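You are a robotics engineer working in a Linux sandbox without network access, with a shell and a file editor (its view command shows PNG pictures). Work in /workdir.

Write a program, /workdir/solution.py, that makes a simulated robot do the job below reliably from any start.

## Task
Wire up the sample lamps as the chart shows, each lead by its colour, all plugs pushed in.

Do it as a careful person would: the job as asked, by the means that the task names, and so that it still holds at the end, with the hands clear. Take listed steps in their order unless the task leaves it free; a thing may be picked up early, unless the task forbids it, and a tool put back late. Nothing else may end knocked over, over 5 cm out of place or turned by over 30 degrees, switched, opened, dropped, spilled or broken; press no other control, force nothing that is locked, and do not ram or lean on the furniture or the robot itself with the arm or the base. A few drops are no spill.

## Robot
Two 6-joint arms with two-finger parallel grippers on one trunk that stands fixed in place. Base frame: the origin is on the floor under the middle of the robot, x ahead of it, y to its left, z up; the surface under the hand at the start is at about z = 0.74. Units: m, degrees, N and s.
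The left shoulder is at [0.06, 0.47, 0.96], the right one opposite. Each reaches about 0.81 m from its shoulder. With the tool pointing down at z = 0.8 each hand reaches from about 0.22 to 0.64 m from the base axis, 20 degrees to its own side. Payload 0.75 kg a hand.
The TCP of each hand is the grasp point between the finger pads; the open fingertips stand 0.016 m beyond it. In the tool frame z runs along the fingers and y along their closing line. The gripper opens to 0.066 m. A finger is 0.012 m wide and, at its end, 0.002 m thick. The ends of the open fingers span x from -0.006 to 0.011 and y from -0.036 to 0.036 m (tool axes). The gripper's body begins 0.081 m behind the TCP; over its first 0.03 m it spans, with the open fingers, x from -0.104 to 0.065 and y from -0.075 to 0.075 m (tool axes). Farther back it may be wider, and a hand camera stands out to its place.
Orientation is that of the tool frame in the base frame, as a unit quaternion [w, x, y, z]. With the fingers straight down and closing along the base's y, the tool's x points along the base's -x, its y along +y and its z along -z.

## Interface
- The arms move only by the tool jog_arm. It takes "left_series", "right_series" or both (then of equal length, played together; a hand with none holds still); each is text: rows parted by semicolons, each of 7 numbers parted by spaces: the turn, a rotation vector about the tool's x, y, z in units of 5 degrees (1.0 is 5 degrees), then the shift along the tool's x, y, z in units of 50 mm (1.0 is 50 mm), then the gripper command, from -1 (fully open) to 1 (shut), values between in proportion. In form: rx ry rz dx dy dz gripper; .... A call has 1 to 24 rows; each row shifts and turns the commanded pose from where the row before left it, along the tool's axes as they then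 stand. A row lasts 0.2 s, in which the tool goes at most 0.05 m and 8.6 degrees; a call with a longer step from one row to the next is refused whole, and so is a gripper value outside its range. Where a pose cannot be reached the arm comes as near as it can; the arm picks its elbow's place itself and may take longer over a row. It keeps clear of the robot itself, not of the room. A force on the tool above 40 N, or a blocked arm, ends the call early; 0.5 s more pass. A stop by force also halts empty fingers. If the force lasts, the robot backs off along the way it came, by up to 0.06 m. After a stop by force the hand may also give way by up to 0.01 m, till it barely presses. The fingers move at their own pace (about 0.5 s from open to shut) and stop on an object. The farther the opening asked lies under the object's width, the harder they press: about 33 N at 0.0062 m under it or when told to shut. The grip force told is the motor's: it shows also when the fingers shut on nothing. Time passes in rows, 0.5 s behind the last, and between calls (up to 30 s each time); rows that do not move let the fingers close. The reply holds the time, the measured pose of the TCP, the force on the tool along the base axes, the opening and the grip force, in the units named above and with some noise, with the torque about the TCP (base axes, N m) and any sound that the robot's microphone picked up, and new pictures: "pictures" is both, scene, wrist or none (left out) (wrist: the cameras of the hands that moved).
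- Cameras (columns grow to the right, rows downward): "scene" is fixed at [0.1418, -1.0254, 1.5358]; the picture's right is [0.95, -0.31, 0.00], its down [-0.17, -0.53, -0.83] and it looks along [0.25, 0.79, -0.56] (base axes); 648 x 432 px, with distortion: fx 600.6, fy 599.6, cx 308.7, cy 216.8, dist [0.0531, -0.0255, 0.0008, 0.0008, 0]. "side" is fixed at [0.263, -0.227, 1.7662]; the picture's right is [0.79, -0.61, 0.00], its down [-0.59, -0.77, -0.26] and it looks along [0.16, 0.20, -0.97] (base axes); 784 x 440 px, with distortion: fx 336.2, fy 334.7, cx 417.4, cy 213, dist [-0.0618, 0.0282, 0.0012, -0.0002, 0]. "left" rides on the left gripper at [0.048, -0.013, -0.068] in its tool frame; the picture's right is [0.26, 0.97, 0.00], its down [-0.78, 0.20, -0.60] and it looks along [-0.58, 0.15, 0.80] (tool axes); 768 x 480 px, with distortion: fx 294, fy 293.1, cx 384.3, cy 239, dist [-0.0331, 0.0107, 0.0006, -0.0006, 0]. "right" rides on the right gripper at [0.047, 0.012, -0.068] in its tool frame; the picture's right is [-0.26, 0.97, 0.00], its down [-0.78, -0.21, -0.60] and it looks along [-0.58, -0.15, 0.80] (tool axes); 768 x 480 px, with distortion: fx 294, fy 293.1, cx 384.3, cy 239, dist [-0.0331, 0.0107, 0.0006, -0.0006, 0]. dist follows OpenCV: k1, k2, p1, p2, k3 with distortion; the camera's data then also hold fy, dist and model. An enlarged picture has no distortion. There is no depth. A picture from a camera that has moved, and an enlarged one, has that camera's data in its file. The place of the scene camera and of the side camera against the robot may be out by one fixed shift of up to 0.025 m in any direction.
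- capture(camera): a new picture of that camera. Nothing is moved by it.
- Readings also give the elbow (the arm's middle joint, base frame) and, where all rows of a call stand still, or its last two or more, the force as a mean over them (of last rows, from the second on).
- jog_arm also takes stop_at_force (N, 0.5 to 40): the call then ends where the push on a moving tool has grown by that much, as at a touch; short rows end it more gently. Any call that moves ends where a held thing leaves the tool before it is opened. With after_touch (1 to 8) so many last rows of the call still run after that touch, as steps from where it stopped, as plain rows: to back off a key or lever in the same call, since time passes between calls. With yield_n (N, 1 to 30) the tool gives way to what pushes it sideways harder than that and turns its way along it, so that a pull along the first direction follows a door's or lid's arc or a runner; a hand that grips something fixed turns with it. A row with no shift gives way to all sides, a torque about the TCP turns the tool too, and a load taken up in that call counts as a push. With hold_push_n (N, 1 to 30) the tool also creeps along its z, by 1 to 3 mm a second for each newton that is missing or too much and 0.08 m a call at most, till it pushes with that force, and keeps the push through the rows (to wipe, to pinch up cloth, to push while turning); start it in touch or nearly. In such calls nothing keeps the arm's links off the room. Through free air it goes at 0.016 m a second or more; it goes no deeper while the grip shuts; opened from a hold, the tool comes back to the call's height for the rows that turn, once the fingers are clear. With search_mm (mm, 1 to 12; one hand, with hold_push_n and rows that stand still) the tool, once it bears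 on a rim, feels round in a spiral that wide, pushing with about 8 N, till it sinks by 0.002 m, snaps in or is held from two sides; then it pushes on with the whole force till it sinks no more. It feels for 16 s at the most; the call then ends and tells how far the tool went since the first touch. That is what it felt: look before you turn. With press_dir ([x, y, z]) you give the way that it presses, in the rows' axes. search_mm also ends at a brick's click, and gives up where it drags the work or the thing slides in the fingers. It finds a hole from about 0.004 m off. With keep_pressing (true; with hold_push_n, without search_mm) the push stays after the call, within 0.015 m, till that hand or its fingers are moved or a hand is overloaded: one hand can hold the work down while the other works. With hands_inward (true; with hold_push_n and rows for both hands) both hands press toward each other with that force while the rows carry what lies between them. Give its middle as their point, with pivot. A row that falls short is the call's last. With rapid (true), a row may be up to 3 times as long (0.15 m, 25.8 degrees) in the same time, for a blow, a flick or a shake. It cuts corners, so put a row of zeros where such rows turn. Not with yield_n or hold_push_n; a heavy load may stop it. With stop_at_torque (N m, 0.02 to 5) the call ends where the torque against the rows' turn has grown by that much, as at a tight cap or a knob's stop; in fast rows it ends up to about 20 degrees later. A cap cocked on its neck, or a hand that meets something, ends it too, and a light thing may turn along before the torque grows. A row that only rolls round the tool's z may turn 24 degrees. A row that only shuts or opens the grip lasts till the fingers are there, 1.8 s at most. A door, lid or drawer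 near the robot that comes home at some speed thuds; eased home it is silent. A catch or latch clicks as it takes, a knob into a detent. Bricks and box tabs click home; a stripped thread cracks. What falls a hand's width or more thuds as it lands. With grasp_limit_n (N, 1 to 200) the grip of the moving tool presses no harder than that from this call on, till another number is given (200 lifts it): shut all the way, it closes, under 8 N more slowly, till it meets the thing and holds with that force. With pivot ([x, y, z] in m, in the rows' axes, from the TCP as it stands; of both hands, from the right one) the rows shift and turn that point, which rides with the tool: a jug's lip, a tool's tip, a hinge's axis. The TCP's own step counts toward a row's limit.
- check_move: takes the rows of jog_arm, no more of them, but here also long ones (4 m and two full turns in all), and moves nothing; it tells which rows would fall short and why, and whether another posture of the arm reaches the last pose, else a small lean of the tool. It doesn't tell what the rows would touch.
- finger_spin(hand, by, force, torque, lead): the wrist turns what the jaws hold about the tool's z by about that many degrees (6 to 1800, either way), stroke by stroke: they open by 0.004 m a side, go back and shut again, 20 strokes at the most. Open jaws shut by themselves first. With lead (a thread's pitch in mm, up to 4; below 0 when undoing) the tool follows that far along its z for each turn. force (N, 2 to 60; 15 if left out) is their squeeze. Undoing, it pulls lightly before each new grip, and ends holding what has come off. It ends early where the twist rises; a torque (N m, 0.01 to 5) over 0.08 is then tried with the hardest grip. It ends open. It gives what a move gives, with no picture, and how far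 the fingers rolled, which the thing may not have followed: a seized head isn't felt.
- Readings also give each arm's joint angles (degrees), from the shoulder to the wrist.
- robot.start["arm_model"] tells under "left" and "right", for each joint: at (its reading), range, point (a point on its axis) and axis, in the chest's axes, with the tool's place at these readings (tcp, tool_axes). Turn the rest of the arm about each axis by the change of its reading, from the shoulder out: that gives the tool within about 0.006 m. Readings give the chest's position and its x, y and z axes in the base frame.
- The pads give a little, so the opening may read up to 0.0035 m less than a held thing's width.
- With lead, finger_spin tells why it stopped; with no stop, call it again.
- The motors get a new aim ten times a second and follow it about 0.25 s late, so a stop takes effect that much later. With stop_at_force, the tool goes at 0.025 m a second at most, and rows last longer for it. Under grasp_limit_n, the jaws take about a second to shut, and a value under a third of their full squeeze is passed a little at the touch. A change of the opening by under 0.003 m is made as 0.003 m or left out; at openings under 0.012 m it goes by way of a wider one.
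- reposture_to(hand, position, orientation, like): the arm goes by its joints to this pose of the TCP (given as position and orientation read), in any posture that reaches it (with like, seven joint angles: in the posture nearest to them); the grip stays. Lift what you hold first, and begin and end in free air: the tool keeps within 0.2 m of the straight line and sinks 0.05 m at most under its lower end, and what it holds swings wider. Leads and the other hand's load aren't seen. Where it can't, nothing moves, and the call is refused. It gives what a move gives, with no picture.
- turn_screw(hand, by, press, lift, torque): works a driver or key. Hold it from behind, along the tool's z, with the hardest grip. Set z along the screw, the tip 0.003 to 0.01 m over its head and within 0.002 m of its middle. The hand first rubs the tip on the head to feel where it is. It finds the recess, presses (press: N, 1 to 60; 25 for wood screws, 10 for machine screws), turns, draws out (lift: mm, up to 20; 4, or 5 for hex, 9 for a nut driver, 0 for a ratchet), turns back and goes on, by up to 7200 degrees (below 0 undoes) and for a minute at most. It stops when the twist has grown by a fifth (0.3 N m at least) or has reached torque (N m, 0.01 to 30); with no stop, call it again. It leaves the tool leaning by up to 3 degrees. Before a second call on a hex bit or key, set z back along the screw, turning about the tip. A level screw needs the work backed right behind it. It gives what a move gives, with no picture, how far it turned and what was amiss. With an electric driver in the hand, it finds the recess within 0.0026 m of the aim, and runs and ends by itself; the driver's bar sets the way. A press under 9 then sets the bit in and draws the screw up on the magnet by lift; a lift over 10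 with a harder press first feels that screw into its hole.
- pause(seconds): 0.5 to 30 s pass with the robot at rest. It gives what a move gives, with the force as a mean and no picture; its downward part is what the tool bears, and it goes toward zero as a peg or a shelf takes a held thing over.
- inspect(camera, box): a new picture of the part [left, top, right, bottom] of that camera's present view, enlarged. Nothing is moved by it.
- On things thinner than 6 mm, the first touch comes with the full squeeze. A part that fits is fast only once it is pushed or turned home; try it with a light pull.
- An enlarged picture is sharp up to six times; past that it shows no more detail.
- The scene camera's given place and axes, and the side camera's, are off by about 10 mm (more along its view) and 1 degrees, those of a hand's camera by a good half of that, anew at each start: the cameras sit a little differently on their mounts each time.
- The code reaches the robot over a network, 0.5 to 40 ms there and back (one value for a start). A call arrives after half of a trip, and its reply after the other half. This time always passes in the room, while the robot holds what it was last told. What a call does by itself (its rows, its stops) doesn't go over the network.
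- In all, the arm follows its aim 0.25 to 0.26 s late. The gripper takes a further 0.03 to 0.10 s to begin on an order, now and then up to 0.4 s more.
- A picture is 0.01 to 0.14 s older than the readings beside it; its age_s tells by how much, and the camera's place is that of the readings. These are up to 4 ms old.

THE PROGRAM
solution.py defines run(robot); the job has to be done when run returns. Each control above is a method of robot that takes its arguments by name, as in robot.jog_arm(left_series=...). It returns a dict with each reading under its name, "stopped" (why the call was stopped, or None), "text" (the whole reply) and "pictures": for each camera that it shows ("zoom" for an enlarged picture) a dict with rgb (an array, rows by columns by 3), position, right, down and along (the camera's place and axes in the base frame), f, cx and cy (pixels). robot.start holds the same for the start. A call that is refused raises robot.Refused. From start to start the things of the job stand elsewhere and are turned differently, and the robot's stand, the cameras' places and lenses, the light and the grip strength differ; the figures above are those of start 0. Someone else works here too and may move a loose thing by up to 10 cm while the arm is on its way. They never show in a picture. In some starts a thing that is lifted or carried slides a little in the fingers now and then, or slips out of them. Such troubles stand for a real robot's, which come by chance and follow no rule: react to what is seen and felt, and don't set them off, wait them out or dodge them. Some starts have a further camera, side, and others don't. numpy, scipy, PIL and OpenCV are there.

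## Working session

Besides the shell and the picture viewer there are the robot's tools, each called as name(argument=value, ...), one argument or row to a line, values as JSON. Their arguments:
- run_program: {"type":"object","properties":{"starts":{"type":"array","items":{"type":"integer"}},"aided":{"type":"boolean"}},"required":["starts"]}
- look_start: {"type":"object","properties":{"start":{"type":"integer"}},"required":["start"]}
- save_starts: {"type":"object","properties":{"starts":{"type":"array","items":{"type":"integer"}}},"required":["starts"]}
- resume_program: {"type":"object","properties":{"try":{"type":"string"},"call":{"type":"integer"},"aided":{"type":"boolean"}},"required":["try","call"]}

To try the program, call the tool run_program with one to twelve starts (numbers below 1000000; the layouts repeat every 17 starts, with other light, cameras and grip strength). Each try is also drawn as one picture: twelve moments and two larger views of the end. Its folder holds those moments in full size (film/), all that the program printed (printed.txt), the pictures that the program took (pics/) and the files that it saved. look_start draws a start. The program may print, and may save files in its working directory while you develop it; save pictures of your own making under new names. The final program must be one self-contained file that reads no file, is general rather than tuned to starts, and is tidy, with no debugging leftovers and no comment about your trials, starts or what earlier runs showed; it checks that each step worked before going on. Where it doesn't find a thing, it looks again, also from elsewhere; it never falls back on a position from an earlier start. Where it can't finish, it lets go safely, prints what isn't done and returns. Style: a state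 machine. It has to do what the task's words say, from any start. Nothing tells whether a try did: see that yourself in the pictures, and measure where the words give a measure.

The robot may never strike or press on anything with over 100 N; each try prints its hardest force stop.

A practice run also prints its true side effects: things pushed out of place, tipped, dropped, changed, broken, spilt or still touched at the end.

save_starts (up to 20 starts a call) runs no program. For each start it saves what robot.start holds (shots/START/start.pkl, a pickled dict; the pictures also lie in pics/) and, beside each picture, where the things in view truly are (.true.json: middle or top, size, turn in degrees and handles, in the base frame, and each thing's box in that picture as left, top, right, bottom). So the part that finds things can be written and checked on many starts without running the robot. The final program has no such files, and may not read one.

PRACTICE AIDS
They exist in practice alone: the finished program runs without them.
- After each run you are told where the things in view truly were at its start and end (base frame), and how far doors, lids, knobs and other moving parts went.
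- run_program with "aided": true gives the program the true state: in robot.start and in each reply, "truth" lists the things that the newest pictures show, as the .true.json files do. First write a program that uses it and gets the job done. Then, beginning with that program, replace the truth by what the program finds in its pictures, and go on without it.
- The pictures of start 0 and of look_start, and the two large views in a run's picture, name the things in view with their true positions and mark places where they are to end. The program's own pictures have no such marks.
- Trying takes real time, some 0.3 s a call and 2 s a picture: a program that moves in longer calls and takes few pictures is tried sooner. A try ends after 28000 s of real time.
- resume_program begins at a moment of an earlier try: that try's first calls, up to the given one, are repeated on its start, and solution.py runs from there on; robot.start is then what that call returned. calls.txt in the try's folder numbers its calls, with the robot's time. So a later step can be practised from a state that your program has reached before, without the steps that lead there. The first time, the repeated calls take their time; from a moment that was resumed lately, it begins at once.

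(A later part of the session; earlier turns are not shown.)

```bash
cd /workdir && cat src/i_states*
```

```text
# Poses of the left hand (x, y, z, yaw, pitch, roll), mirrored for the right; past the survey, x counts from the row.
SURVEY_POSES = ((0.37, 0.38, 0.92, -10, 0, 0), (0.40, 0.33, 0.87, 20, 45, 0), (0.39, 0.33, 0.89, -40, 15, 0),
                (0.37, 0.24, 0.92, 30, 0, 0), (0.40, 0.22, 0.86, 10, 45, 15), (0.40, 0.15, 0.88, 40, 25, 0),
                (0.37, 0.10, 0.92, -20, 5, 0), (0.41, 0.07, 0.86, 0, 45, -10), (0.40, 0.06, 1.0, 0, 80, 0),
                (0.36, 0.18, 0.97, -10, 30, 0))
PARKED = 0.3, 0.42, 1.0, 0, 10, 0
WATCH_POSES = ((-0.12, 0.21, 1.06, -22, -10, -15), (-0.16, 0.25, 0.94, -10, -33, -14), (-0.11, 0.39, 0.94, 0, -15, 0),
               (-0.15, 0.15, 0.92, 0, -27, -24), (-0.08, 0.26, 0.9, 0, 0, 0), (-0.08, 0.14, 0.9, 0, 0, 0))
INSPECTION_POSES = (-0.06, 0.12, 0.87, 0, 22, 0), (-0.05, 0.31, 0.87, 0, 18, 0)
AIM_SHIFTS = np.array([[0, 0, 0], [0, 0, 0], [0, 0, 2.5], [0, 0, -2.5]]) / 1000
PUSHES = 8, 14, 18, 22, 25, 28, 30, 32, 34, 34, 34, 34
PULLS = 6, 14, 22
MOST_FAILURES = 8
OPENING, BOOT_OPENING = 0.023, 0.016


def on_own_side(hand, x, y, z, yaw, pitch, roll):
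    return tool_pose([x, hand.sign * y, z], hand.sign * yaw, pitch, hand.sign * roll)


class State(Enum):
    SURVEY = auto()
    LOOK = auto()
    APPROACH = auto()
    GRASP = auto()
    CARRY = auto()
    AIM = auto()
    ENTER = auto()
    PUSH = auto()
    WITHDRAW = auto()
    RELEASE = auto()
    RECOVER = auto()
    INSPECT = auto()
    FINISH = auto()


class Wiring:
    """The state machine. Each state has a method of its name, which returns the next state."""

    def __init__(self, robot):
        self.robot, self.hands = robot, [Hand(robot, 'left'), Hand(robot, 'right')]
        self.views = [View(robot.start['pictures'][hand.side], hand.optics, hand.joints, hand.opening)
                      for hand in self.hands]
        self.row = self.wanted = self.table = self.job = self.held = self.free_side = None
        self.seated, self.hanging = {}, []
        self.failures, self.fumbles, self.moved, self.misses = Counter(), Counter(), Counter(), Counter()
        self.surveys = self.searches = self.troubles = 0

    def run(self, state=State.SURVEY):
        steps = 0
        while state is not State.FINISH and steps < 600 and self.troubles < 50:
            steps += 1
            snapshot(self,state) #DEV
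            try:
                state = getattr(self, state.name.lower())()
            except (Stopped, NotSeen, ValueError, cv2.error, self.robot.Refused) as trouble:
                if isinstance(trouble,(ValueError,cv2.error)): import traceback;say('BUG',traceback.format_exc()[-600:],level=0) #DEV
                say('TROUBLE',state.name,repr(trouble)[:150]) #DEV
                state = self.after_trouble(state)
        self.finish()

    def after_trouble(self, state):
        self.troubles += 1
        if state is State.SURVEY:
            return State.SURVEY if self.surveys < 3 else State.FINISH
        if state in (State.ENTER, State.PUSH):
            return State.RELEASE if self.job.hand.snapped else State.WITHDRAW
        return State.LOOK if state in (State.LOOK, State.INSPECT) else State.RECOVER

    @property
    def empty(self):
        return {socket: colour for socket, colour in self.wanted.items() if socket not in self.seated}

    @property
    def hopeful(self):
        """The empty sockets whose leads have not been given up."""
        return {socket: colour for socket, colour in self.empty.items() if self.failures[colour] < MOST_FAILURES}

    def station(self, hand, pose):
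        """Take a hand, open, to a pose that is given from the row."""
        pose = frame([self.row.face[0, 3], 0, 0]) @ on_own_side(hand, *pose)
        if hand.grip > -1 or norm(pose_gap(pose, hand.pose)) > 0.04:
            hand.grip = -1.0
            hand.move(pose)
        if hand.adrift:
            hand.set_posture(pose)

    def survey(self):
        """Picture the row and the chart from many sides; find the arms' errors, the sockets and the wiring."""
        shift = frame(np.array([-0.02, 0, 0.02]) * self.surveys)
        self.surveys += 1
        for hand in self.hands:
            hand.set_posture(on_own_side(hand, *PARKED))
        for hand in self.hands:
            for pose in SURVEY_POSES:
                hand.move(shift @ on_own_side(hand, *pose))
                self.views.append(hand.look())
            hand.move(on_own_side(hand, *PARKED))
        arms = [hand.optics for hand in self.hands]
        points, certainty = calibrate(self.views, arms)
        self.row = Row(self.views, arms, certainty)
        self.wanted = read_chart(self.views, points, self.row)
        for hand in self.hands:
            hand.white = table_white([view for view in self.views if view.optics is hand.optics], self.row.face)
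        NOTES.append(('cal',[a.errors for a in arms],self.row.face,self.row.places,self.wanted,[h.white for h in self.hands])) #DEV
        return State.LOOK

    def look(self):
        """Find the plugs that are still to go in, from other places too if need be, and choose a job."""
        if len(self.seated)>=MAXP or sum(self.failures.values())>MAXF: return State.FINISH #DEV
        if not self.hopeful or any(hand.popped for hand in self.hands):
            return State.INSPECT
        self.table = Table(self.row.face, set(self.empty.values()), self.seated.values(), self.hanging)
        begun, self.hanging = {self.wanted[socket] for socket in self.seated}, []
        for pose in WATCH_POSES:
            for hand in self.hands:
                self.station(hand, pose)
            for hand in self.hands:
                self.table.add(hand.look())
            missing = set(Counter(self.hopeful.values()) - Counter(plug.colour for plug in self.table.plugs))
            if not (missing if pose is WATCH_POSES[0] else missing & begun) and self.choose():
                return State.APPROACH
        self.failures.update(dict.fromkeys(missing & begun, 3))
        say('MISSING',missing) #DEV
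        if self.choose():
            return State.APPROACH
        self.searches += 1
        return State.INSPECT

    def choose(self):
        self.job = choose_job(self.hands, self.row, self.table, self.wanted, self.hopeful, self.failures, self.moved)
        j=self.job;say(f'look {len(self.table.plugs)}/{len(self.empty)}',*([j.hand.side,j.plug.colour,j.plug.place*1000,round(j.plug.yaw),'->',j.socket,j.target[:2,3]*1000,round(j.cost,1)] if j else []),level=1+(j is not None and j.socket is not None));say('  leads',*[f'{c}{r:g}/{m}{p}' for c,r,m,p in DBG['leads']],level=2) #DEV
        return self.job

    def approach(self):
        """Hover over the plug and fit its pose from close by. If the grip does not suit that, choose anew."""
        job, hand = self.job, self.job.hand
        self.station(self.hands[hand is self.hands[0]], WATCH_POSES[0])
        hand.set_opening(OPENING)
        for allowed in 0.012, 0.012, 0.03:
            hand.move(job.plug.level @ job.fingers @ frame([0, 0, -0.045]), within=0.006)
            sight = hand.look()
            plug = refit_lying(sight, self.row.face, job.plug, self.seated.values())
            moved = norm(pose_gap(plug.level, job.plug.level) * [1, 1, 1, 0.04, 0.04, 0.04])
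            self.table.plugs[self.table.plugs.index(job.plug)], job.plug = plug, plug
            say('  hover',round(moved*1000,1),plug.place*1000,np.degrees([np.arcsin(plug.pose[2,0]),np.arctan2(plug.pose[2,1],plug.pose[2,2])]),round(plug.fit,2),level=2) #DEV
            if strain(hand, self.row, plug.level @ job.fingers) > 12:
                say('REPLAN') #DEV
                self.failures[plug.colour] += 1
                self.station(hand, WATCH_POSES[0])
                return State.APPROACH if self.choose() else State.LOOK
            if moved < allowed:
                self.choose_grip(sight)
                return State.GRASP
        raise NotSeen('the plug lying still')

    def choose_grip(self, sight):
        """A plug that is hemmed in, or was missed, is first laid elsewhere: taken by its top, or else by its boot."""
        job, colour = self.job, self.job.plug.colour
        job.fingers, (left, right) = clearest_grip(sight, job.plug, job.fingers)
        self.free_side = np.copysign(1, (right - left) * job.plug.pose[0, 0])
        hindrance = self.fumbles[colour] + (left + right > 0.24 and self.moved[colour] < 6)
        if hindrance: say('HINDERED',colour,hindrance,round(left,2),round(right,2)) #DEV
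        if hindrance % 2:
            job.fingers[2, 3] += 0.004
        elif hindrance:
            job.fingers[0, 3] = -0.021
            job.hand.set_opening(BOOT_OPENING)
        if hindrance and job.socket is not None:
            self.lay_aside()

    def lay_aside(self):
        """Change the job to laying its plug on a free spot near the socket, or else back where it lay."""
        back = replace(self.job, target=self.job.plug.level, socket=None)
        self.job = laying([self.job], self.row, self.table, self.job.target[1, 3] + ASIDE) or back

    def grasp(self):
        """Take the plug and draw it from under any cord. If a cord is pinched with it, only nudge it aside."""
        job, hand, colour = self.job, self.job.hand, self.job.plug.colour
        goal = job.plug.level @ job.fingers
        self.fumbles[colour] += 1
        hand.move(goal @ frame([0, 0, -0.015]), pace=0.015, within=0.002)
        hand.glide(goal, pace=0.005)
        gap=pose_gap(goal,hand.pose)[:3]*1000 #DEV
        if norm(pose_gap(goal, hand.pose)[:3]) > 0.005:
            raise Stopped('the fingers rest on something')
        hand.set_opening(0)
        say('  grip',hand.opening,gap,DBG['clutter'],level=2) #DEV
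        hand.widths += [hand.opening] * hand.holds_plug
        alone = hand.holds_plug and (hand.opening < np.median(hand.widths) + 0.00015 or self.failures[colour] > 3)
        if not (alone or job.socket is None and 0.003 < hand.opening < 0.008):
            hand.set_opening(OPENING)
            hand.glide(frame([0, 0.025 * self.free_side, 0]) @ hand.pose, pace=0.008)
            raise NotSeen('the plug alone between the fingers')
        self.held, self.fumbles[colour] = between_pads(inv(hand.pose) @ job.plug.level), 0
        x, y, _ = -0.035 * job.plug.pose[:3, 0]
        hand.glide(frame([min(x, 0), y, 0.005]) @ hand.pose, pace=0.012)
        return State.CARRY

    def carry(self):
        """Carry the plug low and well before the row, to just outside its socket or down to the table."""
        job, hand = self.job, self.job.hand
        if job.socket is None:
            goal = job.target @ job.fingers
            goal[2, 3] += max(0, self.row.table + 0.001 - carry(goal @ self.held, np.vstack([BODY, BOOT]))[:, 2].min())
        else:
            goal = job.target @ frame([-0.02, 0, 0]) @ inv(self.held)
        aloft = hand.pose, goal.copy()
        for pose in aloft:
            pose[0, 3] -= np.clip(0.07 - self.row.before(pose[:3, 3]), 0, 0.03)
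            pose[2, 3] = self.row.table + 0.06
        hand.move(*aloft, pace=0.025)
        hand.move(goal, pace=0.012)
        return State.RELEASE if job.socket is None else State.AIM

    def aim(self):
        """See how the plug lies in the fingers, and set its pin right before the socket."""
        job, hand = self.job, self.job.hand
        self.held = refit_held(hand.look(), job.plug.colour, self.held)
        x, _, z = inv(self.held)[:3, 3]
        fits = -0.013 < x < 0.007 and z < 0.003 and np.isfinite(strain(hand, self.row, job.target @ inv(self.held)))
        if not (hand.holds_plug and fits):
            raise NotSeen('the plug well in the fingers')
        hand.move(self.hand_pose(0.013), pace=0.002, within=0.0013)
        return State.ENTER

    def hand_pose(self, out, yaw=0.0):
        """The hand's pose for the held plug that far from home, its nose a little up because pushing tips it down."""
        shift = AIM_SHIFTS[self.misses[self.job.socket] % len(AIM_SHIFTS)]
        pin = frame(shift) @ self.job.target @ frame([PIN - out, 0, 0], turn(np.radians([0, -2, yaw])))
        return pin @ frame([-PIN, 0, 0]) @ inv(self.held)

    def still_out(self):
        return -(inv(self.job.target) @ self.job.hand.pose @ self.held)[0, 3]

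    def enter(self):
        """Ease the pin into the socket."""
        hand = self.job.hand
        hand.snapped = False
        hand.glide(self.hand_pose(0.005), pace=0.0012)
        self.dev('enter') #DEV
        return State.PUSH

    def dev(self,tag): #DEV
        h=self.job.hand;gap=inv(self.job.target)@h.pose@self.held;say('  push',tag,'LEF'[DBG.get('free',2)],gap[:3,3]*1000,np.degrees(turn_vector(gap[:3,:3])),h.force,DBG.get('pred'),h.snapped,level=2) #DEV
    def push(self):
        """Push harder step by step, at last with a wiggle, until the plug snaps home."""
        hand, axis, force = self.job.hand, self.job.target[:3, 0], 0
        for step, firmer in enumerate(PUSHES):
            force = firmer if norm(hand.force) < 35 or step < 3 else force
            hand.push(self.hand_pose(self.still_out() - 0.001, 2 * (-1) ** step * (step > 5)), axis, force)
            self.dev(force) #DEV
            beside_hole, sliding = step > 1 and self.still_out() > 0.0075, self.still_out() < -0.004
            if hand.snapped or beside_hole or sliding:
                break
        if hand.snapped:
            hand.push(self.hand_pose(self.still_out() - 0.001), axis, min(force, 11))
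        if not hand.snapped: say('NO SNAP',self.job.socket,force,round(self.still_out()*1000,1)) #DEV
        hand.push(hand.pose, axis, 0)
        return State.RELEASE if hand.snapped else State.WITHDRAW

    def withdraw(self):
        """Pull on a plug that did not snap. If it stays, it is fast; if not, it is aimed or gripped anew."""
        job, hand = self.job, self.job.hand
        for force in PULLS:
            if hand.holds_plug and self.still_out() < 0.008:
                hand.push(self.hand_pose(self.still_out() + 0.004), -job.target[:3, 0], force)
        hand.push(hand.pose, job.target[:3, 0], 0)
        say('  withdrawn',round(self.still_out()*1000,1),level=2) #DEV
        if hand.holds_plug and abs(self.still_out()) < 0.003:
            return State.RELEASE
        hand.glide(self.hand_pose(max(self.still_out(), 0.02)), pace=0.005)
        self.misses[job.socket] += 1
        return State.CARRY if hand.holds_plug and self.misses[job.socket] % 2 else State.RECOVER

    def release(self):
        """Let go of a plug that is fast in its socket or lies on the table."""
        job = self.job
        if job.socket is None:
            self.moved[job.plug.colour] += 1
        else:
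            self.seated[job.socket] = job.target
        self.let_go(job.hand)
        return State.LOOK

    def let_go(self, hand):
        if hand.grip == 1:
            hand.set_opening(OPENING)
        hand.glide(hand.pose @ frame([0, 0, -0.045]), pace=0.015)

    def recover(self):
        """Lay a plug that is still held on a free spot; otherwise let go and look again."""
        job, hand = self.job, self.job.hand
        self.failures[job.plug.colour] += 1
        if hand.holds_plug and job.socket is not None:
            self.lay_aside()
            return State.CARRY
        at_socket = self.row.before(hand.pose[:3, 3]) < 0.03
        with suppress(Stopped):
            self.let_go(hand)
        return State.INSPECT if at_socket else State.LOOK

    def inspect(self):
        """Look at every socket from close by; what is not home there is done again."""
        sights = []
        for hand in self.hands:
            self.station(hand, WATCH_POSES[0])
        for hand in self.hands:
            for pose in INSPECTION_POSES:
                self.station(hand, pose)
                sights.append(hand.look())
            self.station(hand, WATCH_POSES[0])
            hand.popped = False
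        info=[] #DEV
        for socket, colour in self.wanted.items():
            home = self.seated.pop(socket, seat(self.row, socket))
            plug = find_in_socket(sorted(sights, key=lambda sight: norm(sight.eye - home[:3, 3]))[:2], colour, home)
            if plug and (inv(home) @ plug.pose)[0, 3] > -0.003:
                self.seated[socket] = home
            elif plug:
                self.hanging.append(plug)
            info.append(f"{(inv(home)@DBG['plug'].pose)[0,3]*1000:.1f}/{DBG['plug'].fit:.1f}") #DEV
        say('inspect',*info,level=1+(not self.empty)) #DEV
        return State.LOOK if self.hopeful and self.searches < 3 else State.FINISH

    def finish(self):
        """Let go, take the hands clear, and tell what is not done."""
        for hand in self.hands:
            with suppress(Stopped, self.robot.Refused):
                if hand.grip > -1:
                    self.let_go(hand)
                hand.move(on_own_side(hand, *PARKED))
        if self.wanted is None:
            print('Not done: the sockets or the chart could not be made out.')
        elif self.empty:
            print('Not done:', ', '.join(f'{colour} plug in socket {socket + 1} from the left'
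                                         for socket, colour in self.empty.items()))
        else:
            print('All leads are plugged in as the chart shows.')


def run(robot):
    Wiring(robot).run()
```

```bash
cd /workdir && cat src/h_plan* && cat runs/036_start194/printed.txt | tail -60 && ls runs/036_start194
```

```text
HOME, PIN = 0.0135, 0.018
GRIP_PLACE = np.array([-0.002, 0, -0.0025])
INSERTING = (22, 0), (16, 0), (25, 10), (25, 18), (30, 24), (36, 24)
ASIDE = np.array(sorted(np.arange(-0.2, 0.21, 0.02), key=abs))
HAND_HULL = np.array([(x, y, -0.097) for x in np.linspace(-0.107, 0.062, 8) for y in np.linspace(-0.075, 0.075, 7)]
                     + [(x * (0.005 - 0.3 * z), y * (0.016 - 0.45 * z), z)
                        for x, y, z in product((1, -1), (1, -1), np.linspace(-0.097, 0, 6))])


@dataclass
class Job:
    """Take a plug to a socket or, with no socket, lay it down. Fingers: the hand's pose in the plug's frame."""

    cost: float
    hand: Hand
    plug: Plug
    fingers: np.ndarray
    target: np.ndarray = None
    socket: int = None


def cheapest(jobs):
    return min((job for job in jobs if job and np.isfinite(job.cost)), key=lambda job: job.cost, default=None)


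def seat(row, socket, roll=0.0, out=0.0):
    """Pose of a plug that is home in a socket, or that far out."""
    return heading(row.places[socket], row.yaw, roll) @ frame([-HOME - out, 0, 0])


def strain(hand, row, pose):
    """How awkward a pose is for an arm; infinite if it is out of reach or too near the units."""
    hull = carry(pose, HAND_HULL)
    if np.any((row.before(hull) < 0.003) & (hull[:, 2] < row.table + 0.105)):
        return np.inf
    try:
        _, shoulder, _, forearm, wrist, _ = np.degrees(hand.joints_for(pose))
    except Stopped:
        return np.inf
    return (max(shoulder - 47, 0) ** 2 + max(18 - wrist, 0) ** 2) / 100 + max(abs(forearm) - 70, 0) / 30


def insertions(hands, row, plug, socket):
    """The ways for one hand to take a plug to a socket; rolling the plug about its pin lengthens the reach."""
    for hand, (pitch, roll) in product(hands, INSERTING):
        target, fingers = seat(row, socket, -hand.sign * roll), tool_pose(GRIP_PLACE, 0, pitch)
        cost = strain(hand, row, target @ fingers) + roll / 30 + abs(pitch - 22) / 30
        if np.isfinite(cost):
            yield Job(cost + strain(hand, row, plug.level @ fingers), hand, plug, fingers, target, socket)


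def lifting(hand, row, plug):
    """The handiest way for a hand to take a plug only to lay it down elsewhere."""
    jobs = []
    for yaw, pitch, roll in product((0, 10, -10), (30, 15, 0, -20), (0, 15, -15)):
        fingers = tool_pose(GRIP_PLACE, yaw, pitch, roll)
        cost = (abs(yaw) + abs(roll)) / 10 + abs(pitch - 15) / 30
        jobs.append(Job(cost + strain(hand, row, plug.level @ fingers), hand, plug, fingers))
    return cheapest(jobs)


def laying(liftings, row, table, places, taker=None):
    """The best job that lays a plug on a free spot at one of these places along the row, in reach of a taker."""
    jobs = []
    for job, place, out in product(filter(None, liftings), places, (0.11, 0.09, 0.13, 0.07)):
        spot = heading(row.face[:3, 3], row.yaw) @ frame([-out, place - row.face[1, 3], 0.007 - SOCKET_HEIGHT])
        gaps = np.array([norm(spot[:3, 3] - other.place) for other in table.plugs if other is not job.plug])
        cost = 20 * table.clutter(spot, job.plug.colour) + 3 * np.exp(-(gaps / 0.04) ** 2).sum()
        cost += 15 * norm([place - places[0], out - 0.11]) + strain(job.hand, row, spot @ job.fingers)
        if taker:
            cost += 3 * strain(taker, row, spot @ tool_pose(GRIP_PLACE, 0, 22))
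        jobs.append(replace(job, cost=job.cost + cost, target=spot, socket=None))
    return cheapest(jobs)


def delivery(hands, row, table, plug, socket):
    """The job that puts a plug in its socket or, if no hand can, lays it where the socket's hand can take it."""
    job, place = cheapest(insertions(hands, row, plug, socket)), row.places[socket, 1]
    if job and job.cost < 5:
        return job
    taker = max(hands, key=lambda hand: hand.sign * place)
    step = laying([lifting(hand, row, plug) for hand in hands], row, table, place + ASIDE, taker)
    return cheapest([job, step and replace(step, cost=5 + step.cost / 5)])


def clearing(row, way, sockets, own, others, margin):
    """The plugs to one side that a lead's cord would sweep over or lie by, outermost first, and places for them."""
    ends, starts = way * row.places[sockets, 1], [way * plug.place[1] for plug in own]
    edge, goal, moves = max(*ends, *starts), None, []
    for plug in sorted(others, key=lambda plug: way * plug.place[1]):
        lead = np.mean([way * other.place[1] for other in others if other.colour == plug.colour])
        bound = goal + 0.035 if goal else max(edge, max(ends) + max(margin, 0.025 * (row.before(plug.place) < 0.075)))
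        if lead > (min(*ends, *starts) + edge) / 2 and way * plug.place[1] < bound:
            goal = (goal or edge) + 0.05
            moves.insert(0, (plug, way * (goal + np.array([0, -0.01, 0.01, 0.02]))))
    return moves if len(moves) < 3 or not margin else clearing(row, way, sockets, own, others, 0)


def lead_jobs(hands, row, table, own, sockets):
    """The jobs for a lead's loose plugs; left goes to left, and one that need not pass the other goes first."""
    own = sorted(own, key=lambda plug: -plug.place[1])
    for plug, socket in zip(own, sockets) if len(own) == len(sockets) else product(own, sockets):
        job, (low, high) = delivery(hands, row, table, plug, socket), sorted([plug.place[1], row.places[socket, 1]])
        passed = sum(low - 0.02 < other.place[1] < high + 0.02 for other in own if other is not plug)
        if job:
            yield replace(job, cost=0.2 * job.cost + passed + high - low + len(table.lying_on(plug)))


def choose_job(hands, row, table, wanted, empty, failures, moved):
    """The next job. Leads are done one by one, the topmost and least hindered first, and their way is cleared."""
    pinned = {plug.colour for plug in table.plugs if table.lying_on(plug)}
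    leads = []
    for colour in sorted({plug.colour for plug in table.plugs} & set(empty.values())):
        own = [plug for plug in table.plugs if plug.colour == colour]
        others = [plug for plug in table.plugs if plug.colour != colour]
        sockets = [socket for socket in wanted if wanted[socket] == colour]
        moves, free = [], [socket for socket in sockets if socket in empty]
        rank = 4 * (colour in pinned) + 2 * abs(len(free) - len(own)) + 8 * len(free) + failures[colour] / 2
        for way in 1, -1:
            side = clearing(row, way, sockets, own, others, 0.023)
            doable = len(side) < 5 and all(plug.colour not in pinned and moved[plug.colour] < 4 for plug, _ in side)
            moves += side[:doable]
            rank += len(side) * (1 if doable else 1.5)
        leads.append((rank, colour, own, free, moves))
    DBG['leads']=[(c[:3],r,len(m),'P'*(c in pinned)) for r,c,_,_,m in sorted(leads)] #DEV
    for _, _, own, free, moves in sorted(leads):
        job = cheapest(laying([lifting(hand, row, plug) for hand in hands], row, table, places) for plug, places in moves)
        job = job or cheapest(lead_jobs(hands, row, table, own, free))
        if job:
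            return job
    return None


def clearest_grip(sight, plug, fingers):
    """The fingers, moved along the plug to where they meet the least of other things; how much each finger meets."""
    things = sight.things(plug.distance) * (1 - sight.silhouette(plug.pose @ np.diag([1.1, 1.15, 1.15, 1])))
    sweep = np.array(list(product(np.linspace(-0.007, 0.007, 6), (0.009, 0.011, 0.013), (0, -0.005, -0.01))))
    options = [frame([along, 0, 0]) @ fingers for along in (0, -0.0025, 0.0025, -0.005, 0.005)]
    zones = [carry(plug.level @ option, [sweep, sweep * [1, -1, 1]]) for option in options]
    clutter = np.array([sample(things, sight.project(zone)).mean(1) for zone in zones])
    DBG['clutter']=clutter.mean(1)*100 #DEV
    best = np.argmin(clutter.mean(1) + 0.02 * np.arange(len(options)))
    return options[best], clutter[best]
All leads are plugged in as the chart shows.
calls 481 time 922.1 cpu 55
calls.txt
film
film.png
lines.txt
log.pkl
pics
printed.txt
snaps.pkl
solution.py
```

```bash
cd /workdir && cat dev/ln.sh; bash dev/ln.sh 036_start194 355 482 | cut -c1-220; sed -n 365,415p runs/036_start194/calls.txt | cut -c1-200
```

```text
#!/bin/bash
# ln.sh RUN from to
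awk -F'[][]' -v a=$2 -v b=$3 '$2>=a && $2<=b' /workdir/runs/$1*/lines.txt | grep -v ' gap ' | sed 's/stopped in row \([0-9]*\) ([a-z]* hand): the force on the tool passed its limit at/r\1/; s/(the readings.*//; s/  */ /g; s/\[ /[/g' | cut -c1-120
[360] look 2/2 left red [409. 61.4 746.9] -34 -> 3 [491.2 163.4] 0.1
[360] leads red16/0
[363] hover 1.9 [410.6 60.5 746.7] [-0.9 -0.4] 0.97
[366] grip 0.0129 [0.3 -0.1 -0.3] [6.2 11.2 5.3 16.4 6.6]
[370] held [0.4 0.1 0.2] [-0.1 0.8 -0.2] 1.0 1.0
[374] push enter F [-8.9 -3.6 -0.9] [-0.1 -2. -0.5] [-13.4 2.4 3.6] [0. 0. 0.] False
[375] push 8 F [-8.8 -3.4 -1.1] [-0. -1.9 -0.3] [-15.6 -2.1 1.3] [-22.6 12.5 6.2] False
[376] push 14 F [-8.6 -3.3 -1.1] [0. -2.1 -0.4] [-20.1 -4.5 2.5] [-28.6 12.6 6.2] False
[377] push 18 E [-8.7 -3.2 -1.4] [0.1 -2.2 -0.4] [-24. -6.8 4.9] [-19.8 1. 8.2] False
[377] NO SNAP 3 18 8.7
[379] withdrawn 8.9
[383] held [0.1 0.2 0. ] [-0.1 0.3 -0. ] 1.0 1.0
[386] push enter F [-8.2 -1.4 -2. ] [0.3 -1.7 -0.3] [-12.4 2.3 3.6] [0. -0. 0.] False
[387] push 8 F [-5.5 -0.3 -1.4] [0.1 -2.1 0.2] [-7.3 -6.9 0.9] [-22. 11.1 7.4] False
[388] push 14 F [-5.1 0.6 -1.6] [0.6 -2.2 -0.7] [-24.7 3.3 -0.7] [-28.7 12.5 6.2] False
[389] push 18 E [-3.8 0.3 -1.8] [0.6 -2.4 -0.5] [-23.5 -3.7 2.2] [-19.8 0.9 8.2] False
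[390] push 22 E [-3. 0.6 -1.4] [0.4 -2.7 -0.2] [-20.6 -9.5 -8.1] [-12.5 -9.7 -6.6] False
[391] push 25 E [0.5 0.4 -1. ] [0.2 -3.3 -1. ] [-26.1 -3.6 -2.1] [-27.3 1.2 7.9] True
[396] TROUBLE LOOK Stopped('r4 43 N 
[397] TROUBLE LOOK Stopped('r3 56 N 
[398] TROUBLE LOOK Stopped('r3 66 N 
[399] TROUBLE LOOK Stopped('r3 50 N 
[400] TROUBLE LOOK Stopped('r3 50 N 
[401] TROUBLE LOOK Stopped('r3 53 N 
[402] TROUBLE LOOK Stopped('r3 67 N 
[403] TROUBLE LOOK Stopped('r3 63 N 
[404] TROUBLE LOOK Stopped('r4 56 N 
[405] TROUBLE LOOK Stopped('r4 56 N 
[406] TROUBLE LOOK Stopped('r4 58 N 
[407] TROUBLE LOOK Stopped('r4 58 N 
[408] TROUBLE LOOK Stopped('r3 56 N 
[409] TROUBLE LOOK Stopped('r4 44 N 
[410] TROUBLE LOOK Stopped('r4 48 N 
[411] HEARD pop
[414] look 1/1 left red [381.1 18.6 746.9] -44 -> 6 [489.3 -8.3] 0.2
[414] leads red8/0
[417] hover 1.6 [381.9 17.4 746.6] [-1.2 -0.3] 1.0
[420] grip 0.0129 [0.5 0.1 0.8] [0. 0. 0. 0. 0.]
[424] held [0.4 0.1 0.4] [-0.1 0.4 -0.1] 1.0 1.0
[428] push enter F [-7.1 -0.4 -1.1] [-0.2 -2. -0. ] [-12.7 15. 3.8] [0. -0. 0.] False
[429] push 8 F [-4.7 0.1 -1. ] [0.1 -1.9 -0.3] [-9.9 2.2 2.3] [-25.8 21.6 7.2] False
[430] push 14 E [-1.3 0.3 -1.2] [-0.2 -2.5 -0.8] [-12.2 -0.3 1.5] [-17.1 3.5 8.3] False
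[431] push 18 E [0.7 0.2 -1.4] [-0.4 -2.7 -0.8] [-23.1 5.6 4.9] [-21.1 3.6 8.3] True
[446] inspect -0.4/0.9 -0.5/1.0 -1.3/1.0 -0.7/1.0 1.4/1.0 0.0/0.0 0.1/1.0 -0.6/1.0 -0.7/1.0 0.2/1.0 0.2/1.0 0.7/1.0 0.5/
[448] look 1/1 left purple [385.9 113.1 748.1] 16 -> 5 [490.1 58.5] 0.1
[448] leads pur8/0
[451] hover 1.6 [386.3 113.4 746.7] [-1.2 -0.6] 1.0
[454] grip 0.0129 [0.3 0.2 -0.1] [13.6 17. 10.2 21.6 5.3]
[458] held [0.6 0.1 0.3] [-0.1 0.4 -0. ] 1.0 1.0
[460] push enter F [-6.9 -0.2 -1. ] [0.2 -1.6 0.2] [-7.7 6.6 4.7] [0. -0. 0.] False
[461] push 8 F [-4.2 -0.2 -1.2] [0.4 -2.2 -0.1] [-16.5 10.6 2.4] [-25.1 19.2 7.3] False
[462] push 14 E [-3.5 0. -1.2] [0.5 -2.3 -0.4] [-19.6 6.4 4.2] [-18.1 3.3 7.2] False
[463] push 18 E [-0.5 0.5 -1.2] [0.3 -2.7 -0.8] [-23.9 8.2 0.6] [-21.5 3.3 7.4] True
[478] inspect -0.3/1.0 -0.9/1.0 -1.3/1.0 -0.7/1.0 1.3/0.7 -0.3/1.0 -0.2/1.0 -0.6/1.0 -0.6/1.0 0.2/1.0 0.2/1.0 0.6/1.0 0.
365 716.4 s jog_arm
366 717.3 s jog_arm
367 719.2 s jog_arm
368 722.4 s jog_arm
369 724.5 s jog_arm
370 725.3 s jog_arm
371 729.2 s jog_arm
372 730.8 s jog_arm
373 732.1 s jog_arm
374 735.7 s jog_arm
375 737.0 s jog_arm
376 738.4 s jog_arm
377 739.7 s jog_arm
378 741.1 s jog_arm
379 742.4 s jog_arm
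380 744.1 s jog_arm
381 746.1 s jog_arm
382 748.3 s jog_arm
383 749.0 s jog_arm
384 752.3 s jog_arm
385 753.9 s jog_arm
386 757.0 s jog_arm
387 758.4 s jog_arm
388 759.7 s jog_arm
389 761.1 s jog_arm
390 762.4 s jog_arm
391 763.8 s jog_arm
392 765.1 s jog_arm
393 766.5 s jog_arm
394 767.2 s jog_arm
395 769.2 s jog_arm
396 770.5 s jog_arm
397 771.6 s jog_arm
398 772.7 s jog_arm
399 773.7 s jog_arm
400 774.8 s jog_arm
401 775.8 s jog_arm
402 776.8 s jog_arm
403 777.9 s jog_arm
404 779.1 s jog_arm
405 780.3 s jog_arm
406 781.4 s jog_arm
407 782.6 s jog_arm
408 783.8 s jog_arm
409 785.0 s jog_arm
410 786.2 s jog_arm
411 788.8 s jog_arm
412 789.5 s reposture_to
413 790.3 s jog_arm
414 791.3 s jog_arm
415 792.9 s jog_arm
```

```bash
cd /workdir && cat dev/show.py dev/snap.py; cat src/f_plug.py
```

```text
# show.py RUN call[:side] ...  -> v/m1.png (pictures turned upright)
import sys,pickle,cv2,numpy as np,glob
run=glob.glob('/workdir/runs/'+sys.argv[1]+'*')[0];log,notes=pickle.load(open(run+'/log.pkl','rb'));ims=[]
for a in sys.argv[2:]:
    i=int(a)
    while not log[i][2]['pictures']: i-=1
    for s,p in log[i][2]['pictures'].items():
        im=cv2.imdecode(p['png'],1)[::-1,::-1,::-1].copy();cv2.putText(im,f'{i} {s}',(5,20),0,0.6,(0,255,255),2);ims.append(im)
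cols=2 if len(ims)>1 else 1;H,W=ims[0].shape[:2];M=np.zeros((H*((len(ims)+cols-1)//cols),W*cols,3),np.uint8)
for k,i in enumerate(ims): M[k//cols*H:k//cols*H+H,k%cols*W:k%cols*W+W]=i
if len(ims)>2: M=cv2.resize(M,None,fx=0.8,fy=0.8,interpolation=cv2.INTER_AREA)
cv2.imwrite('/workdir/v/m1.png',M)
# snap.py RUN call... : hands' joints and commands in snapshots
exec(open('/workdir/dev/lib.py').read())
import io
class U(pickle.Unpickler):
    def persistent_load(s,i): return None if i in('robot','view') else globals()[i.split()[1]]
S=pickle.load(open(glob.glob('/workdir/runs/'+sys.argv[1]+'*')[0]+'/snaps.pkl','rb'))
for k in S:
    if int(sys.argv[2])<=k<=int(sys.argv[3]):
        f,st=U(io.BytesIO(S[k])).load();h=f['job'].hand
        print(k,st,h.side,np.degrees(h.joints),np.degrees(h.command),np.degrees(h.bias),h.pose[:3,3]*1000)
        if st in('APPROACH','GRASP'): print('    want',np.degrees(h.joints_for(f['job'].plug.level@f['job'].fingers@frame([0,0,-0.045]))))
print(np.degrees(h.chain.limits).T)


def ring_at(x, radius):
    angles = np.linspace(0, 2 * np.pi, 20, endpoint=False)
    return np.c_[np.full(20, x), radius * np.cos(angles), radius * np.sin(angles)]


def rounded_box(half, radius):
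    bulges = np.array(list(product(range(3), repeat=3))[1:], float)
    corner = half - radius + radius * bulges / norm(bulges, axis=1)[:, None]
    return np.vstack([corner * signs for signs in product((1, -1), repeat=3)])


BODY = rounded_box(np.array([0.014, 0.007, 0.007]), 0.0015)
BOOT = np.vstack([ring_at(-0.014, 0.0042), ring_at(-0.025, 0.0029)])
CORD = np.vstack([ring_at(-0.025, 0.0026), ring_at(-0.038, 0.003)])


class Sight(View):
    """A view of the table in front of the row, sorted into the leads' colours."""

    def __init__(self, picture, optics, joints, opening, white):
        super().__init__(picture, optics, joints, opening)
        self.image = blur(balanced(self.rgb, white), 0.7)
        self.clear = np.pad(self.free(0.001)[4:-4, 4:-4], 4)
        value, span = self.image.max(2), round(0.04 * self.lens[0, 0] / (self.eye[2] - TABLE_Z))
        light = cv2.morphologyEx(self.image.min(2), cv2.MORPH_CLOSE, np.ones((span, span)))
        self.shares = colour_shares(self.image, np.clip(light, 0.3, 1.05))
        self.tints = {**self.shares, 'black': -np.log(value + 0.05) - 2 * np.ptp(self.image, axis=2) / (value + 0.05)}

    def shows(self, points):
        """Which of these points are in the picture and clear of the fingers."""
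        return sample(self.clear, self.project(points)[None])[0] > 0

    def others(self, colour):
        """How much each pixel is of any lead colour but this one."""
        return np.max([share for name, share in self.shares.items() if name != colour], 0)

    def things(self, distance):
        """How much each pixel is of any lead at about that distance; of black only the cords, to leave shadows out."""
        value, span = self.image.max(2), round(0.007 * self.lens[0, 0] / distance)
        narrow = value < 0.62 * cv2.morphologyEx(value, cv2.MORPH_CLOSE, np.ones((span, span)))
        return np.maximum(self.others('black'), self.shares['black'] * narrow) * self.clear

    def silhouette(self, pose, parts=(BODY, BOOT), project=None, shape=None):
        mask = np.zeros(shape or self.clear.shape, np.uint8)
        for part in parts:
            corners = (project or self.project)(carry(pose, part))
            cv2.fillConvexPoly(mask, cv2.convexHull(np.int32(corners * 16)), 1, shift=4)
        return mask

    def outline(self, pose):
        """Points on the plug (its own frame) that form its outline here, and the outline's normals."""
        parts = BODY, BOOT, CORD
        corners = [np.float32(self.project(carry(pose, part))) for part in parts]
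        orders = [cv2.convexHull(pixels, returnPoints=False).ravel() for pixels in corners]
        hulls = [pixels[order] for pixels, order in zip(corners, orders)]
        scale = self.lens[0, 0] / norm(pose[:3, 3] - self.eye)
        points, normals = [], []
        for k in (0, 1):
            loop = np.r_[orders[k], orders[k][0]]
            sides = np.diff(corners[k][loop], axis=0)
            way = np.r_[0, np.cumsum(norm(sides, axis=1))]
            stations = np.interp(np.arange(0, way[-1], 0.001 * scale), way, np.arange(len(loop)))
            side, part = stations.astype(int), stations[:, None] % 1
            along = parts[k][loop[side]] * (1 - part) + parts[k][loop[side + 1]] * part
            others = hulls[:k] + hulls[k + 1:]
            shown = [all(cv2.pointPolygonTest(hull, tuple(pixel), True) < -0.0006 * scale for hull in others)
                     for pixel in self.project(carry(pose, along))]
            points.append(along[shown])
            normals.append((sides[side][:, ::-1] * [1, -1] / norm(sides[side], axis=1)[:, None])[shown])
        return np.vstack(points), np.vstack(normals), scale

    def edges(self, pose, colour, reach):
        """The unhidden outline points, their normals, and where along these the colour ends (metres)."""
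        points, normals, scale = self.outline(pose)
        steps = np.arange(0, max(2.5, reach * scale) + 2, 0.5)
        steps = np.r_[-steps[:0:-1], steps]
        lines = self.project(carry(pose, points))[:, None] + steps[:, None] * normals[:, None]
        tint, tone = sample(self.tints[colour], lines), sample(self.image, lines)
        edge = norm(tone[:, 6:-2] - tone[:, 2:-6], axis=2) * np.clip(tint[:, :-8] - tint[:, 8:], 0, 1)
        strength, steps = edge.max(1), steps[4:-4]
        top = np.maximum(edge - 0.6 * strength[:, None], 0) * (np.abs(steps - steps[edge.argmax(1), None]) < 2.5)
        ends = np.where(strength > 0.03, top @ steps / (top.sum(1) + 1e-9) / scale, np.inf)
        shown = self.shows(carry(pose, points))
        return points[shown], normals[shown] / scale, ends[shown], (0.0004 if colour == 'black' else 0.0002) + 0.3 / scale


class Plug:
    """A plug's pose (x toward its pin), fitted to its outline in one or more sights."""

    def __init__(self, colour, sights, guess, spread, reach=0.004):
        self.colour, change = colour, np.zeros(6)
        prior = np.r_[np.array(spread[:3]) / 1000, np.radians(spread[3:])] ** -2.0
        for reach in np.geomspace(reach, 0.0007, 6):
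            found = [sight.edges(guess @ twist(change), colour, reach) for sight in sights]
            ends = np.concatenate([edges[2] for edges in found])
            noise = np.concatenate([np.full(len(edges[2]), edges[3]) for edges in found])
            seen = np.isfinite(ends)

            def across(trial):
                pose = guess @ twist(trial)
                return np.concatenate([(sight.project(carry(pose, points)) * normals).sum(1)
                                       for sight, (points, normals, *_) in zip(sights, found)])

            target = across(change) + np.where(seen, ends, 0)
            for _ in range(3):
                miss = across(change) - target
                jacobian = np.array([(across(change + 1e-5 * step) - target - miss) / 1e-5 for step in np.eye(6)])
                weight = seen / (1 + (miss / (0.25 * reach + noise / 2)) ** 2) / (2 * noise) ** 2
                change = change - np.linalg.solve(jacobian * weight @ jacobian.T + np.diag(prior),
                                                  jacobian @ (weight * miss) + prior * change)
        self.pose, self.change = guess @ twist(change), change
        self.distance = norm(self.place - sights[0].eye)
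        inside = np.concatenate([sample(sight.others(colour), sight.project(carry(self.pose, points * 0.85))[None])[0]
                                 if len(points) else [] for sight, (points, *_) in zip(sights, found)])
        agrees = seen & (np.abs(miss) < 1.5 * noise)
        self.fit = agrees.sum() / max(np.sum(agrees | (inside < 0.5)), 45)
        DBG['edges']=found #DEV

    @property
    def place(self):
        return self.pose[:3, 3]

    @property
    def yaw(self):
        return np.degrees(np.arctan2(self.pose[1, 0], self.pose[0, 0]))

    @property
    def level(self):
        """The pose to grip the plug in: with no slight tilt, and only with the roll that the pads cannot take out."""
        rise = np.arcsin(self.pose[2, 0])
        roll = (np.degrees(np.arctan2(self.pose[2, 1], self.pose[2, 2])) + 45) % 90 - 45
        tilted = heading(self.place, self.yaw) @ twist([0, 0, 0, 0, -rise * (abs(rise) > 0.1), 0])
        return tilted @ heading([0, 0, 0], 0, roll - np.clip(roll, -25, 25))


def best_plug(colour, sight, guesses, spread):
    return max((Plug(colour, [sight], guess, spread) for guess in guesses), key=lambda plug: plug.fit)


def between_pads(pose):
    """A plug's pose in the hand's frame, squared up by the pads."""
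    along = pose[:3, 0] * [1, 0, 1] / norm(pose[::2, 0])
    across = np.array([0, np.sign(pose[1, 1]), 0])
    return frame(pose[:3, 3] * [1, 0, 1], np.c_[along, across, np.cross(along, across)])


def table_sheet(face, cell=0.001):
    """The stretch of table in front of the row, at the height of a lying plug's middle."""
    pose = face @ frame([0, 0.007 - SOCKET_HEIGHT, -0.003 - 0.18], turn([np.pi / 2, 0, 0]))
    return Sheet(pose, 1.3, 0.36, cell)


def table_white(views, face):
    """The table's colour in these views of one camera."""
    sheet = table_sheet(face, 0.005)
    places = sheet.places()
    near = (places[..., 0] > face[0, 3] - 0.2) & (np.abs(places[..., 1]) < 0.4)
    return np.median(np.vstack([view.on_sheet(sheet, view.rgb)[near & (view.detail(sheet) > 300)] for view in views]), 0)


def best_match(sight, sheet, mask, spot):
    """Score, pose and silhouette of the lying plug that best explains a colour mask near a cell."""
    def to_window(points):
        drop = (sheet.pose[2, 3] - sight.eye[2]) / (points[:, 2:] - sight.eye[2])
        return sheet.cells(sight.eye + (points - sight.eye) * drop) - spot + 45

    window, best = cv2.getRectSubPix(mask, (115, 115), tuple(map(float, spot))), (-np.inf,)
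    for yaw in range(0, 360, 10):
        plug = sight.silhouette(heading(sheet.place(spot), yaw), (BODY, BOOT, CORD), to_window, (91, 91))
        halo = cv2.dilate(plug, np.ones((7, 7))) - plug
        score = cv2.matchTemplate(window, np.float32((plug - 0.6 * halo) / plug.sum()), cv2.TM_CCORR)
        _, top, _, corner = cv2.minMaxLoc(score)
        best = max(best, (top, yaw, corner))
    return best[0], heading(sheet.place(spot + best[2] - 12), best[1])


def fit_lying(colour, sight, guesses):
    """The plug that fits best near one of these poses: flat on the table, unless its cord clearly holds it askew."""
    flat = best_plug(colour, sight, guesses, LYING_SPREAD)
    if flat.fit > 0.9:
        return flat
    rolls = [heading([0, 0, 0.002 * abs(side)], 0, 30 * side) for side in (0, 1, -1)]
    askew = best_plug(colour, sight, [guess @ roll for guess in guesses for roll in rolls], ROLLED_SPREAD)
    return askew if askew.fit > max(flat.fit + 0.1, 0.7) else flat


def find_lying(sight, face, colours, seated):
    """The plugs of these colours that lie on the table in a sight; seated plugs' poses are left out."""
    sheet, plugs = table_sheet(face), []
    clear = sight.clear.copy()
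    for pose in seated:
        clear &= 1 - sight.silhouette(pose @ np.diag([1.1, 1.15, 1.15, 1]))
    for colour in colours:
        mask = sight.on_sheet(sheet, sight.shares[colour] * clear)
        bridged = cv2.morphologyEx(mask, cv2.MORPH_CLOSE, np.uint8(radii(5, 1) < 5.3))
        mask = np.maximum(mask, bridged * (sight.on_sheet(sheet, sight.others(colour)) + mask > 0.4))
        cores = cv2.distanceTransform(np.pad(np.uint8(mask > 0.5)[1:-1, 1:-1], 1), cv2.DIST_L2, 3)
        cores[cv2.dilate(cores, np.ones((31, 31))) > 20] = 0
        for _ in range(10):
            bulk = blur(np.minimum(cores, 7) ** 2, 4)
            if cores.max() < 4.5:
                break
            spot = np.array(cv2.minMaxLoc(bulk * (cores >= 4.5))[3])
            score, pose = best_match(sight, sheet, mask, spot)
            cv2.circle(cores, tuple(map(int, spot)), 8, 0, -1)
            if score > 0.58 and sight.shows(carry(pose, [[-0.028, 0, 0], [0, 0, 0], [0.014, 0, 0]])).all():
                plug = fit_lying(colour, sight, (pose, pose @ heading([0, 0, 0], 180)))
                plug.score=score #DEV
                if plug.fit > 0.62 and all(norm(plug.place - other.place) > 0.011 for other in plugs):
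                    plugs.append(plug)
                    cores *= 1 - sight.on_sheet(sheet, sight.silhouette(plug.pose))
    return plugs


def refit_lying(sight, face, plug, seated):
    """A plug's pose from a close sight, also if it has been moved or does not lie flat."""
    near = sorted(find_lying(sight, face, [plug.colour], seated), key=lambda other: norm(other.place - plug.place))
    best = fit_lying(plug.colour, sight, [heading([*plug.place[:2], table_sheet(face).pose[2, 3]], plug.yaw)])
    if near and (best.fit < 0.5 or norm(near[0].place - plug.place) < 0.015):
        best = near[0]
    propped = best_plug(plug.colour, sight, (best.pose, plug.pose), PROPPED_SPREAD)
    if propped.place[2] > best.place[2] + 0.002 and propped.fit > best.fit + 0.1 * (plug.distance > 0.2):
        best = propped
    if best.fit < 0.5:
        raise NotSeen('the plug where it lay')
    return best


def refit_held(sight, colour, held):
    """A held plug's pose in the fingertips' frame: about as before, unless the sight shows that it has slid."""
    tip = sight.tcp @ frame(FINGERTIP)
    if colour != 'black':
        sight.clear = sight.free(0.001, [np.sign(sight.optics.mount[1, 3])])
    plug = Plug(colour, [sight], tip @ held, HELD_SPREAD, reach=0.002)
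    first=plug #DEV
    if plug.fit < 0.6:
        slides = product((-0.007, 0, 0.007), (0.004, 0, -0.005), (-0.3, 0, 0.3))
        slid = best_plug(colour, sight, [plug.pose @ twist([x, 0, z, 0, tilt, 0]) for x, z, tilt in slides], SLID_SPREAD)
        pixels = norm(sight.project(carry(slid.pose, BODY)) - sight.project(carry(plug.pose, BODY)), axis=1).mean()
        if pixels > 4 and slid.fit > plug.fit + 0.15:
            plug = slid
    d=inv(tip@held)@plug.pose;say('  held',d[:3,3]*1000,np.degrees(turn_vector(d[:3,:3])),round(first.fit,2),round(plug.fit,2),level=2) #DEV
    NOTES.append(('held',None,len(REC.log)-1,colour,tip@held,plug.pose)) #DEV
    return between_pads(inv(tip) @ plug.pose)


def find_in_socket(sights, colour, home):
    """The plug of that colour that one of the sights shows at this pose or a little way out, if any."""
    guesses = home, home @ frame([-0.006, 0, 0])
    fits = [Plug(colour, [sight], guess, SEATED_SPREAD, reach=0.002) for guess in guesses for sight in sights]
    plug = max(fits, key=lambda plug: plug.fit - 20 * norm(plug.place - home[:3, 3]))
    DBG['plug']=plug #DEV
    return plug if plug.fit > 0.37 else None


class Table:
    """What lies in front of the row, gathered from sights: the loose plugs and a map of each lead."""

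    def __init__(self, face, colours, seated, hanging):
        self.face, self.colours, self.in_sockets = face, colours, [*seated, *(plug.pose for plug in hanging)]
        self.sheet, self.detail, self.maps, self.plugs = table_sheet(face), 0, {}, hanging

    def add(self, sight):
        detail = sight.detail(self.sheet)
        for colour, share in sight.shares.items():
            drawn = sight.on_sheet(self.sheet, np.float32(share))
            self.maps[colour] = np.where(detail > self.detail, drawn, self.maps.get(colour, 0 * drawn))
        self.detail = np.maximum(detail, self.detail)
        for plug in find_lying(sight, self.face, self.colours, self.in_sockets):
            same = [other for other in self.plugs if norm(other.place - plug.place) < 0.012]
            if all(plug.distance < other.distance for other in same):
                self.plugs = [other for other in self.plugs if other not in same] + [plug]

    def share(self, colour, points):
        return sample(self.maps[colour], self.sheet.cells(points).reshape(1, -1, 2)).reshape(points.shape[:-1])

    def follow(self, colour, pose, length):
        """Points 4 mm apart from a plug's nose back along its cord, as far as that shows."""
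        points, angle = [carry(pose, [0.014, 0, 0])], np.arctan2(-pose[1, 0], -pose[0, 0])
        while len(points) < length / 0.004:
            turns = np.linspace(-0.5, 0.5, 15) * (len(points) > 7)
            ways = np.c_[np.cos(angle + turns), np.sin(angle + turns), 0 * turns]
            rays = points[-1] + np.arange(0.004, 0.025, 0.002)[:, None, None] * ways
            score = self.share(colour, rays).mean(0) - 0.1 * np.abs(turns)
            if score.max() < 0.1 and len(points) > 7:
                break
            points.append(rays[0, score.argmax()])
            angle += turns[score.argmax()]
        return np.array(points)

    def lying_on(self, plug):
        """The colours of the loose leads that lie on a plug or on the first stretch of its cord."""
        points = self.follow(plug.colour, plug.level, 0.12)
        points = np.linspace(points[:-1], points[1:], 3, endpoint=False)
        hidden = self.share(plug.colour, points) < 0.3
        loose = {other.colour for other in self.plugs} - {plug.colour}
        return {colour for colour in loose if np.sum(hidden & (self.share(colour, points) > 0.5)) > 1}

    def clutter(self, pose, own):
        """How much lies where a plug of a colour, the start of its cord and the fingers would come down."""
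        points = carry(pose, list(product(np.arange(-0.04, 0.025, 0.002), np.arange(-0.02, 0.021, 0.002), [0])))
        return sum(self.share(colour, points).mean() * (0.3 if colour == own else 1) for colour in self.maps)
```

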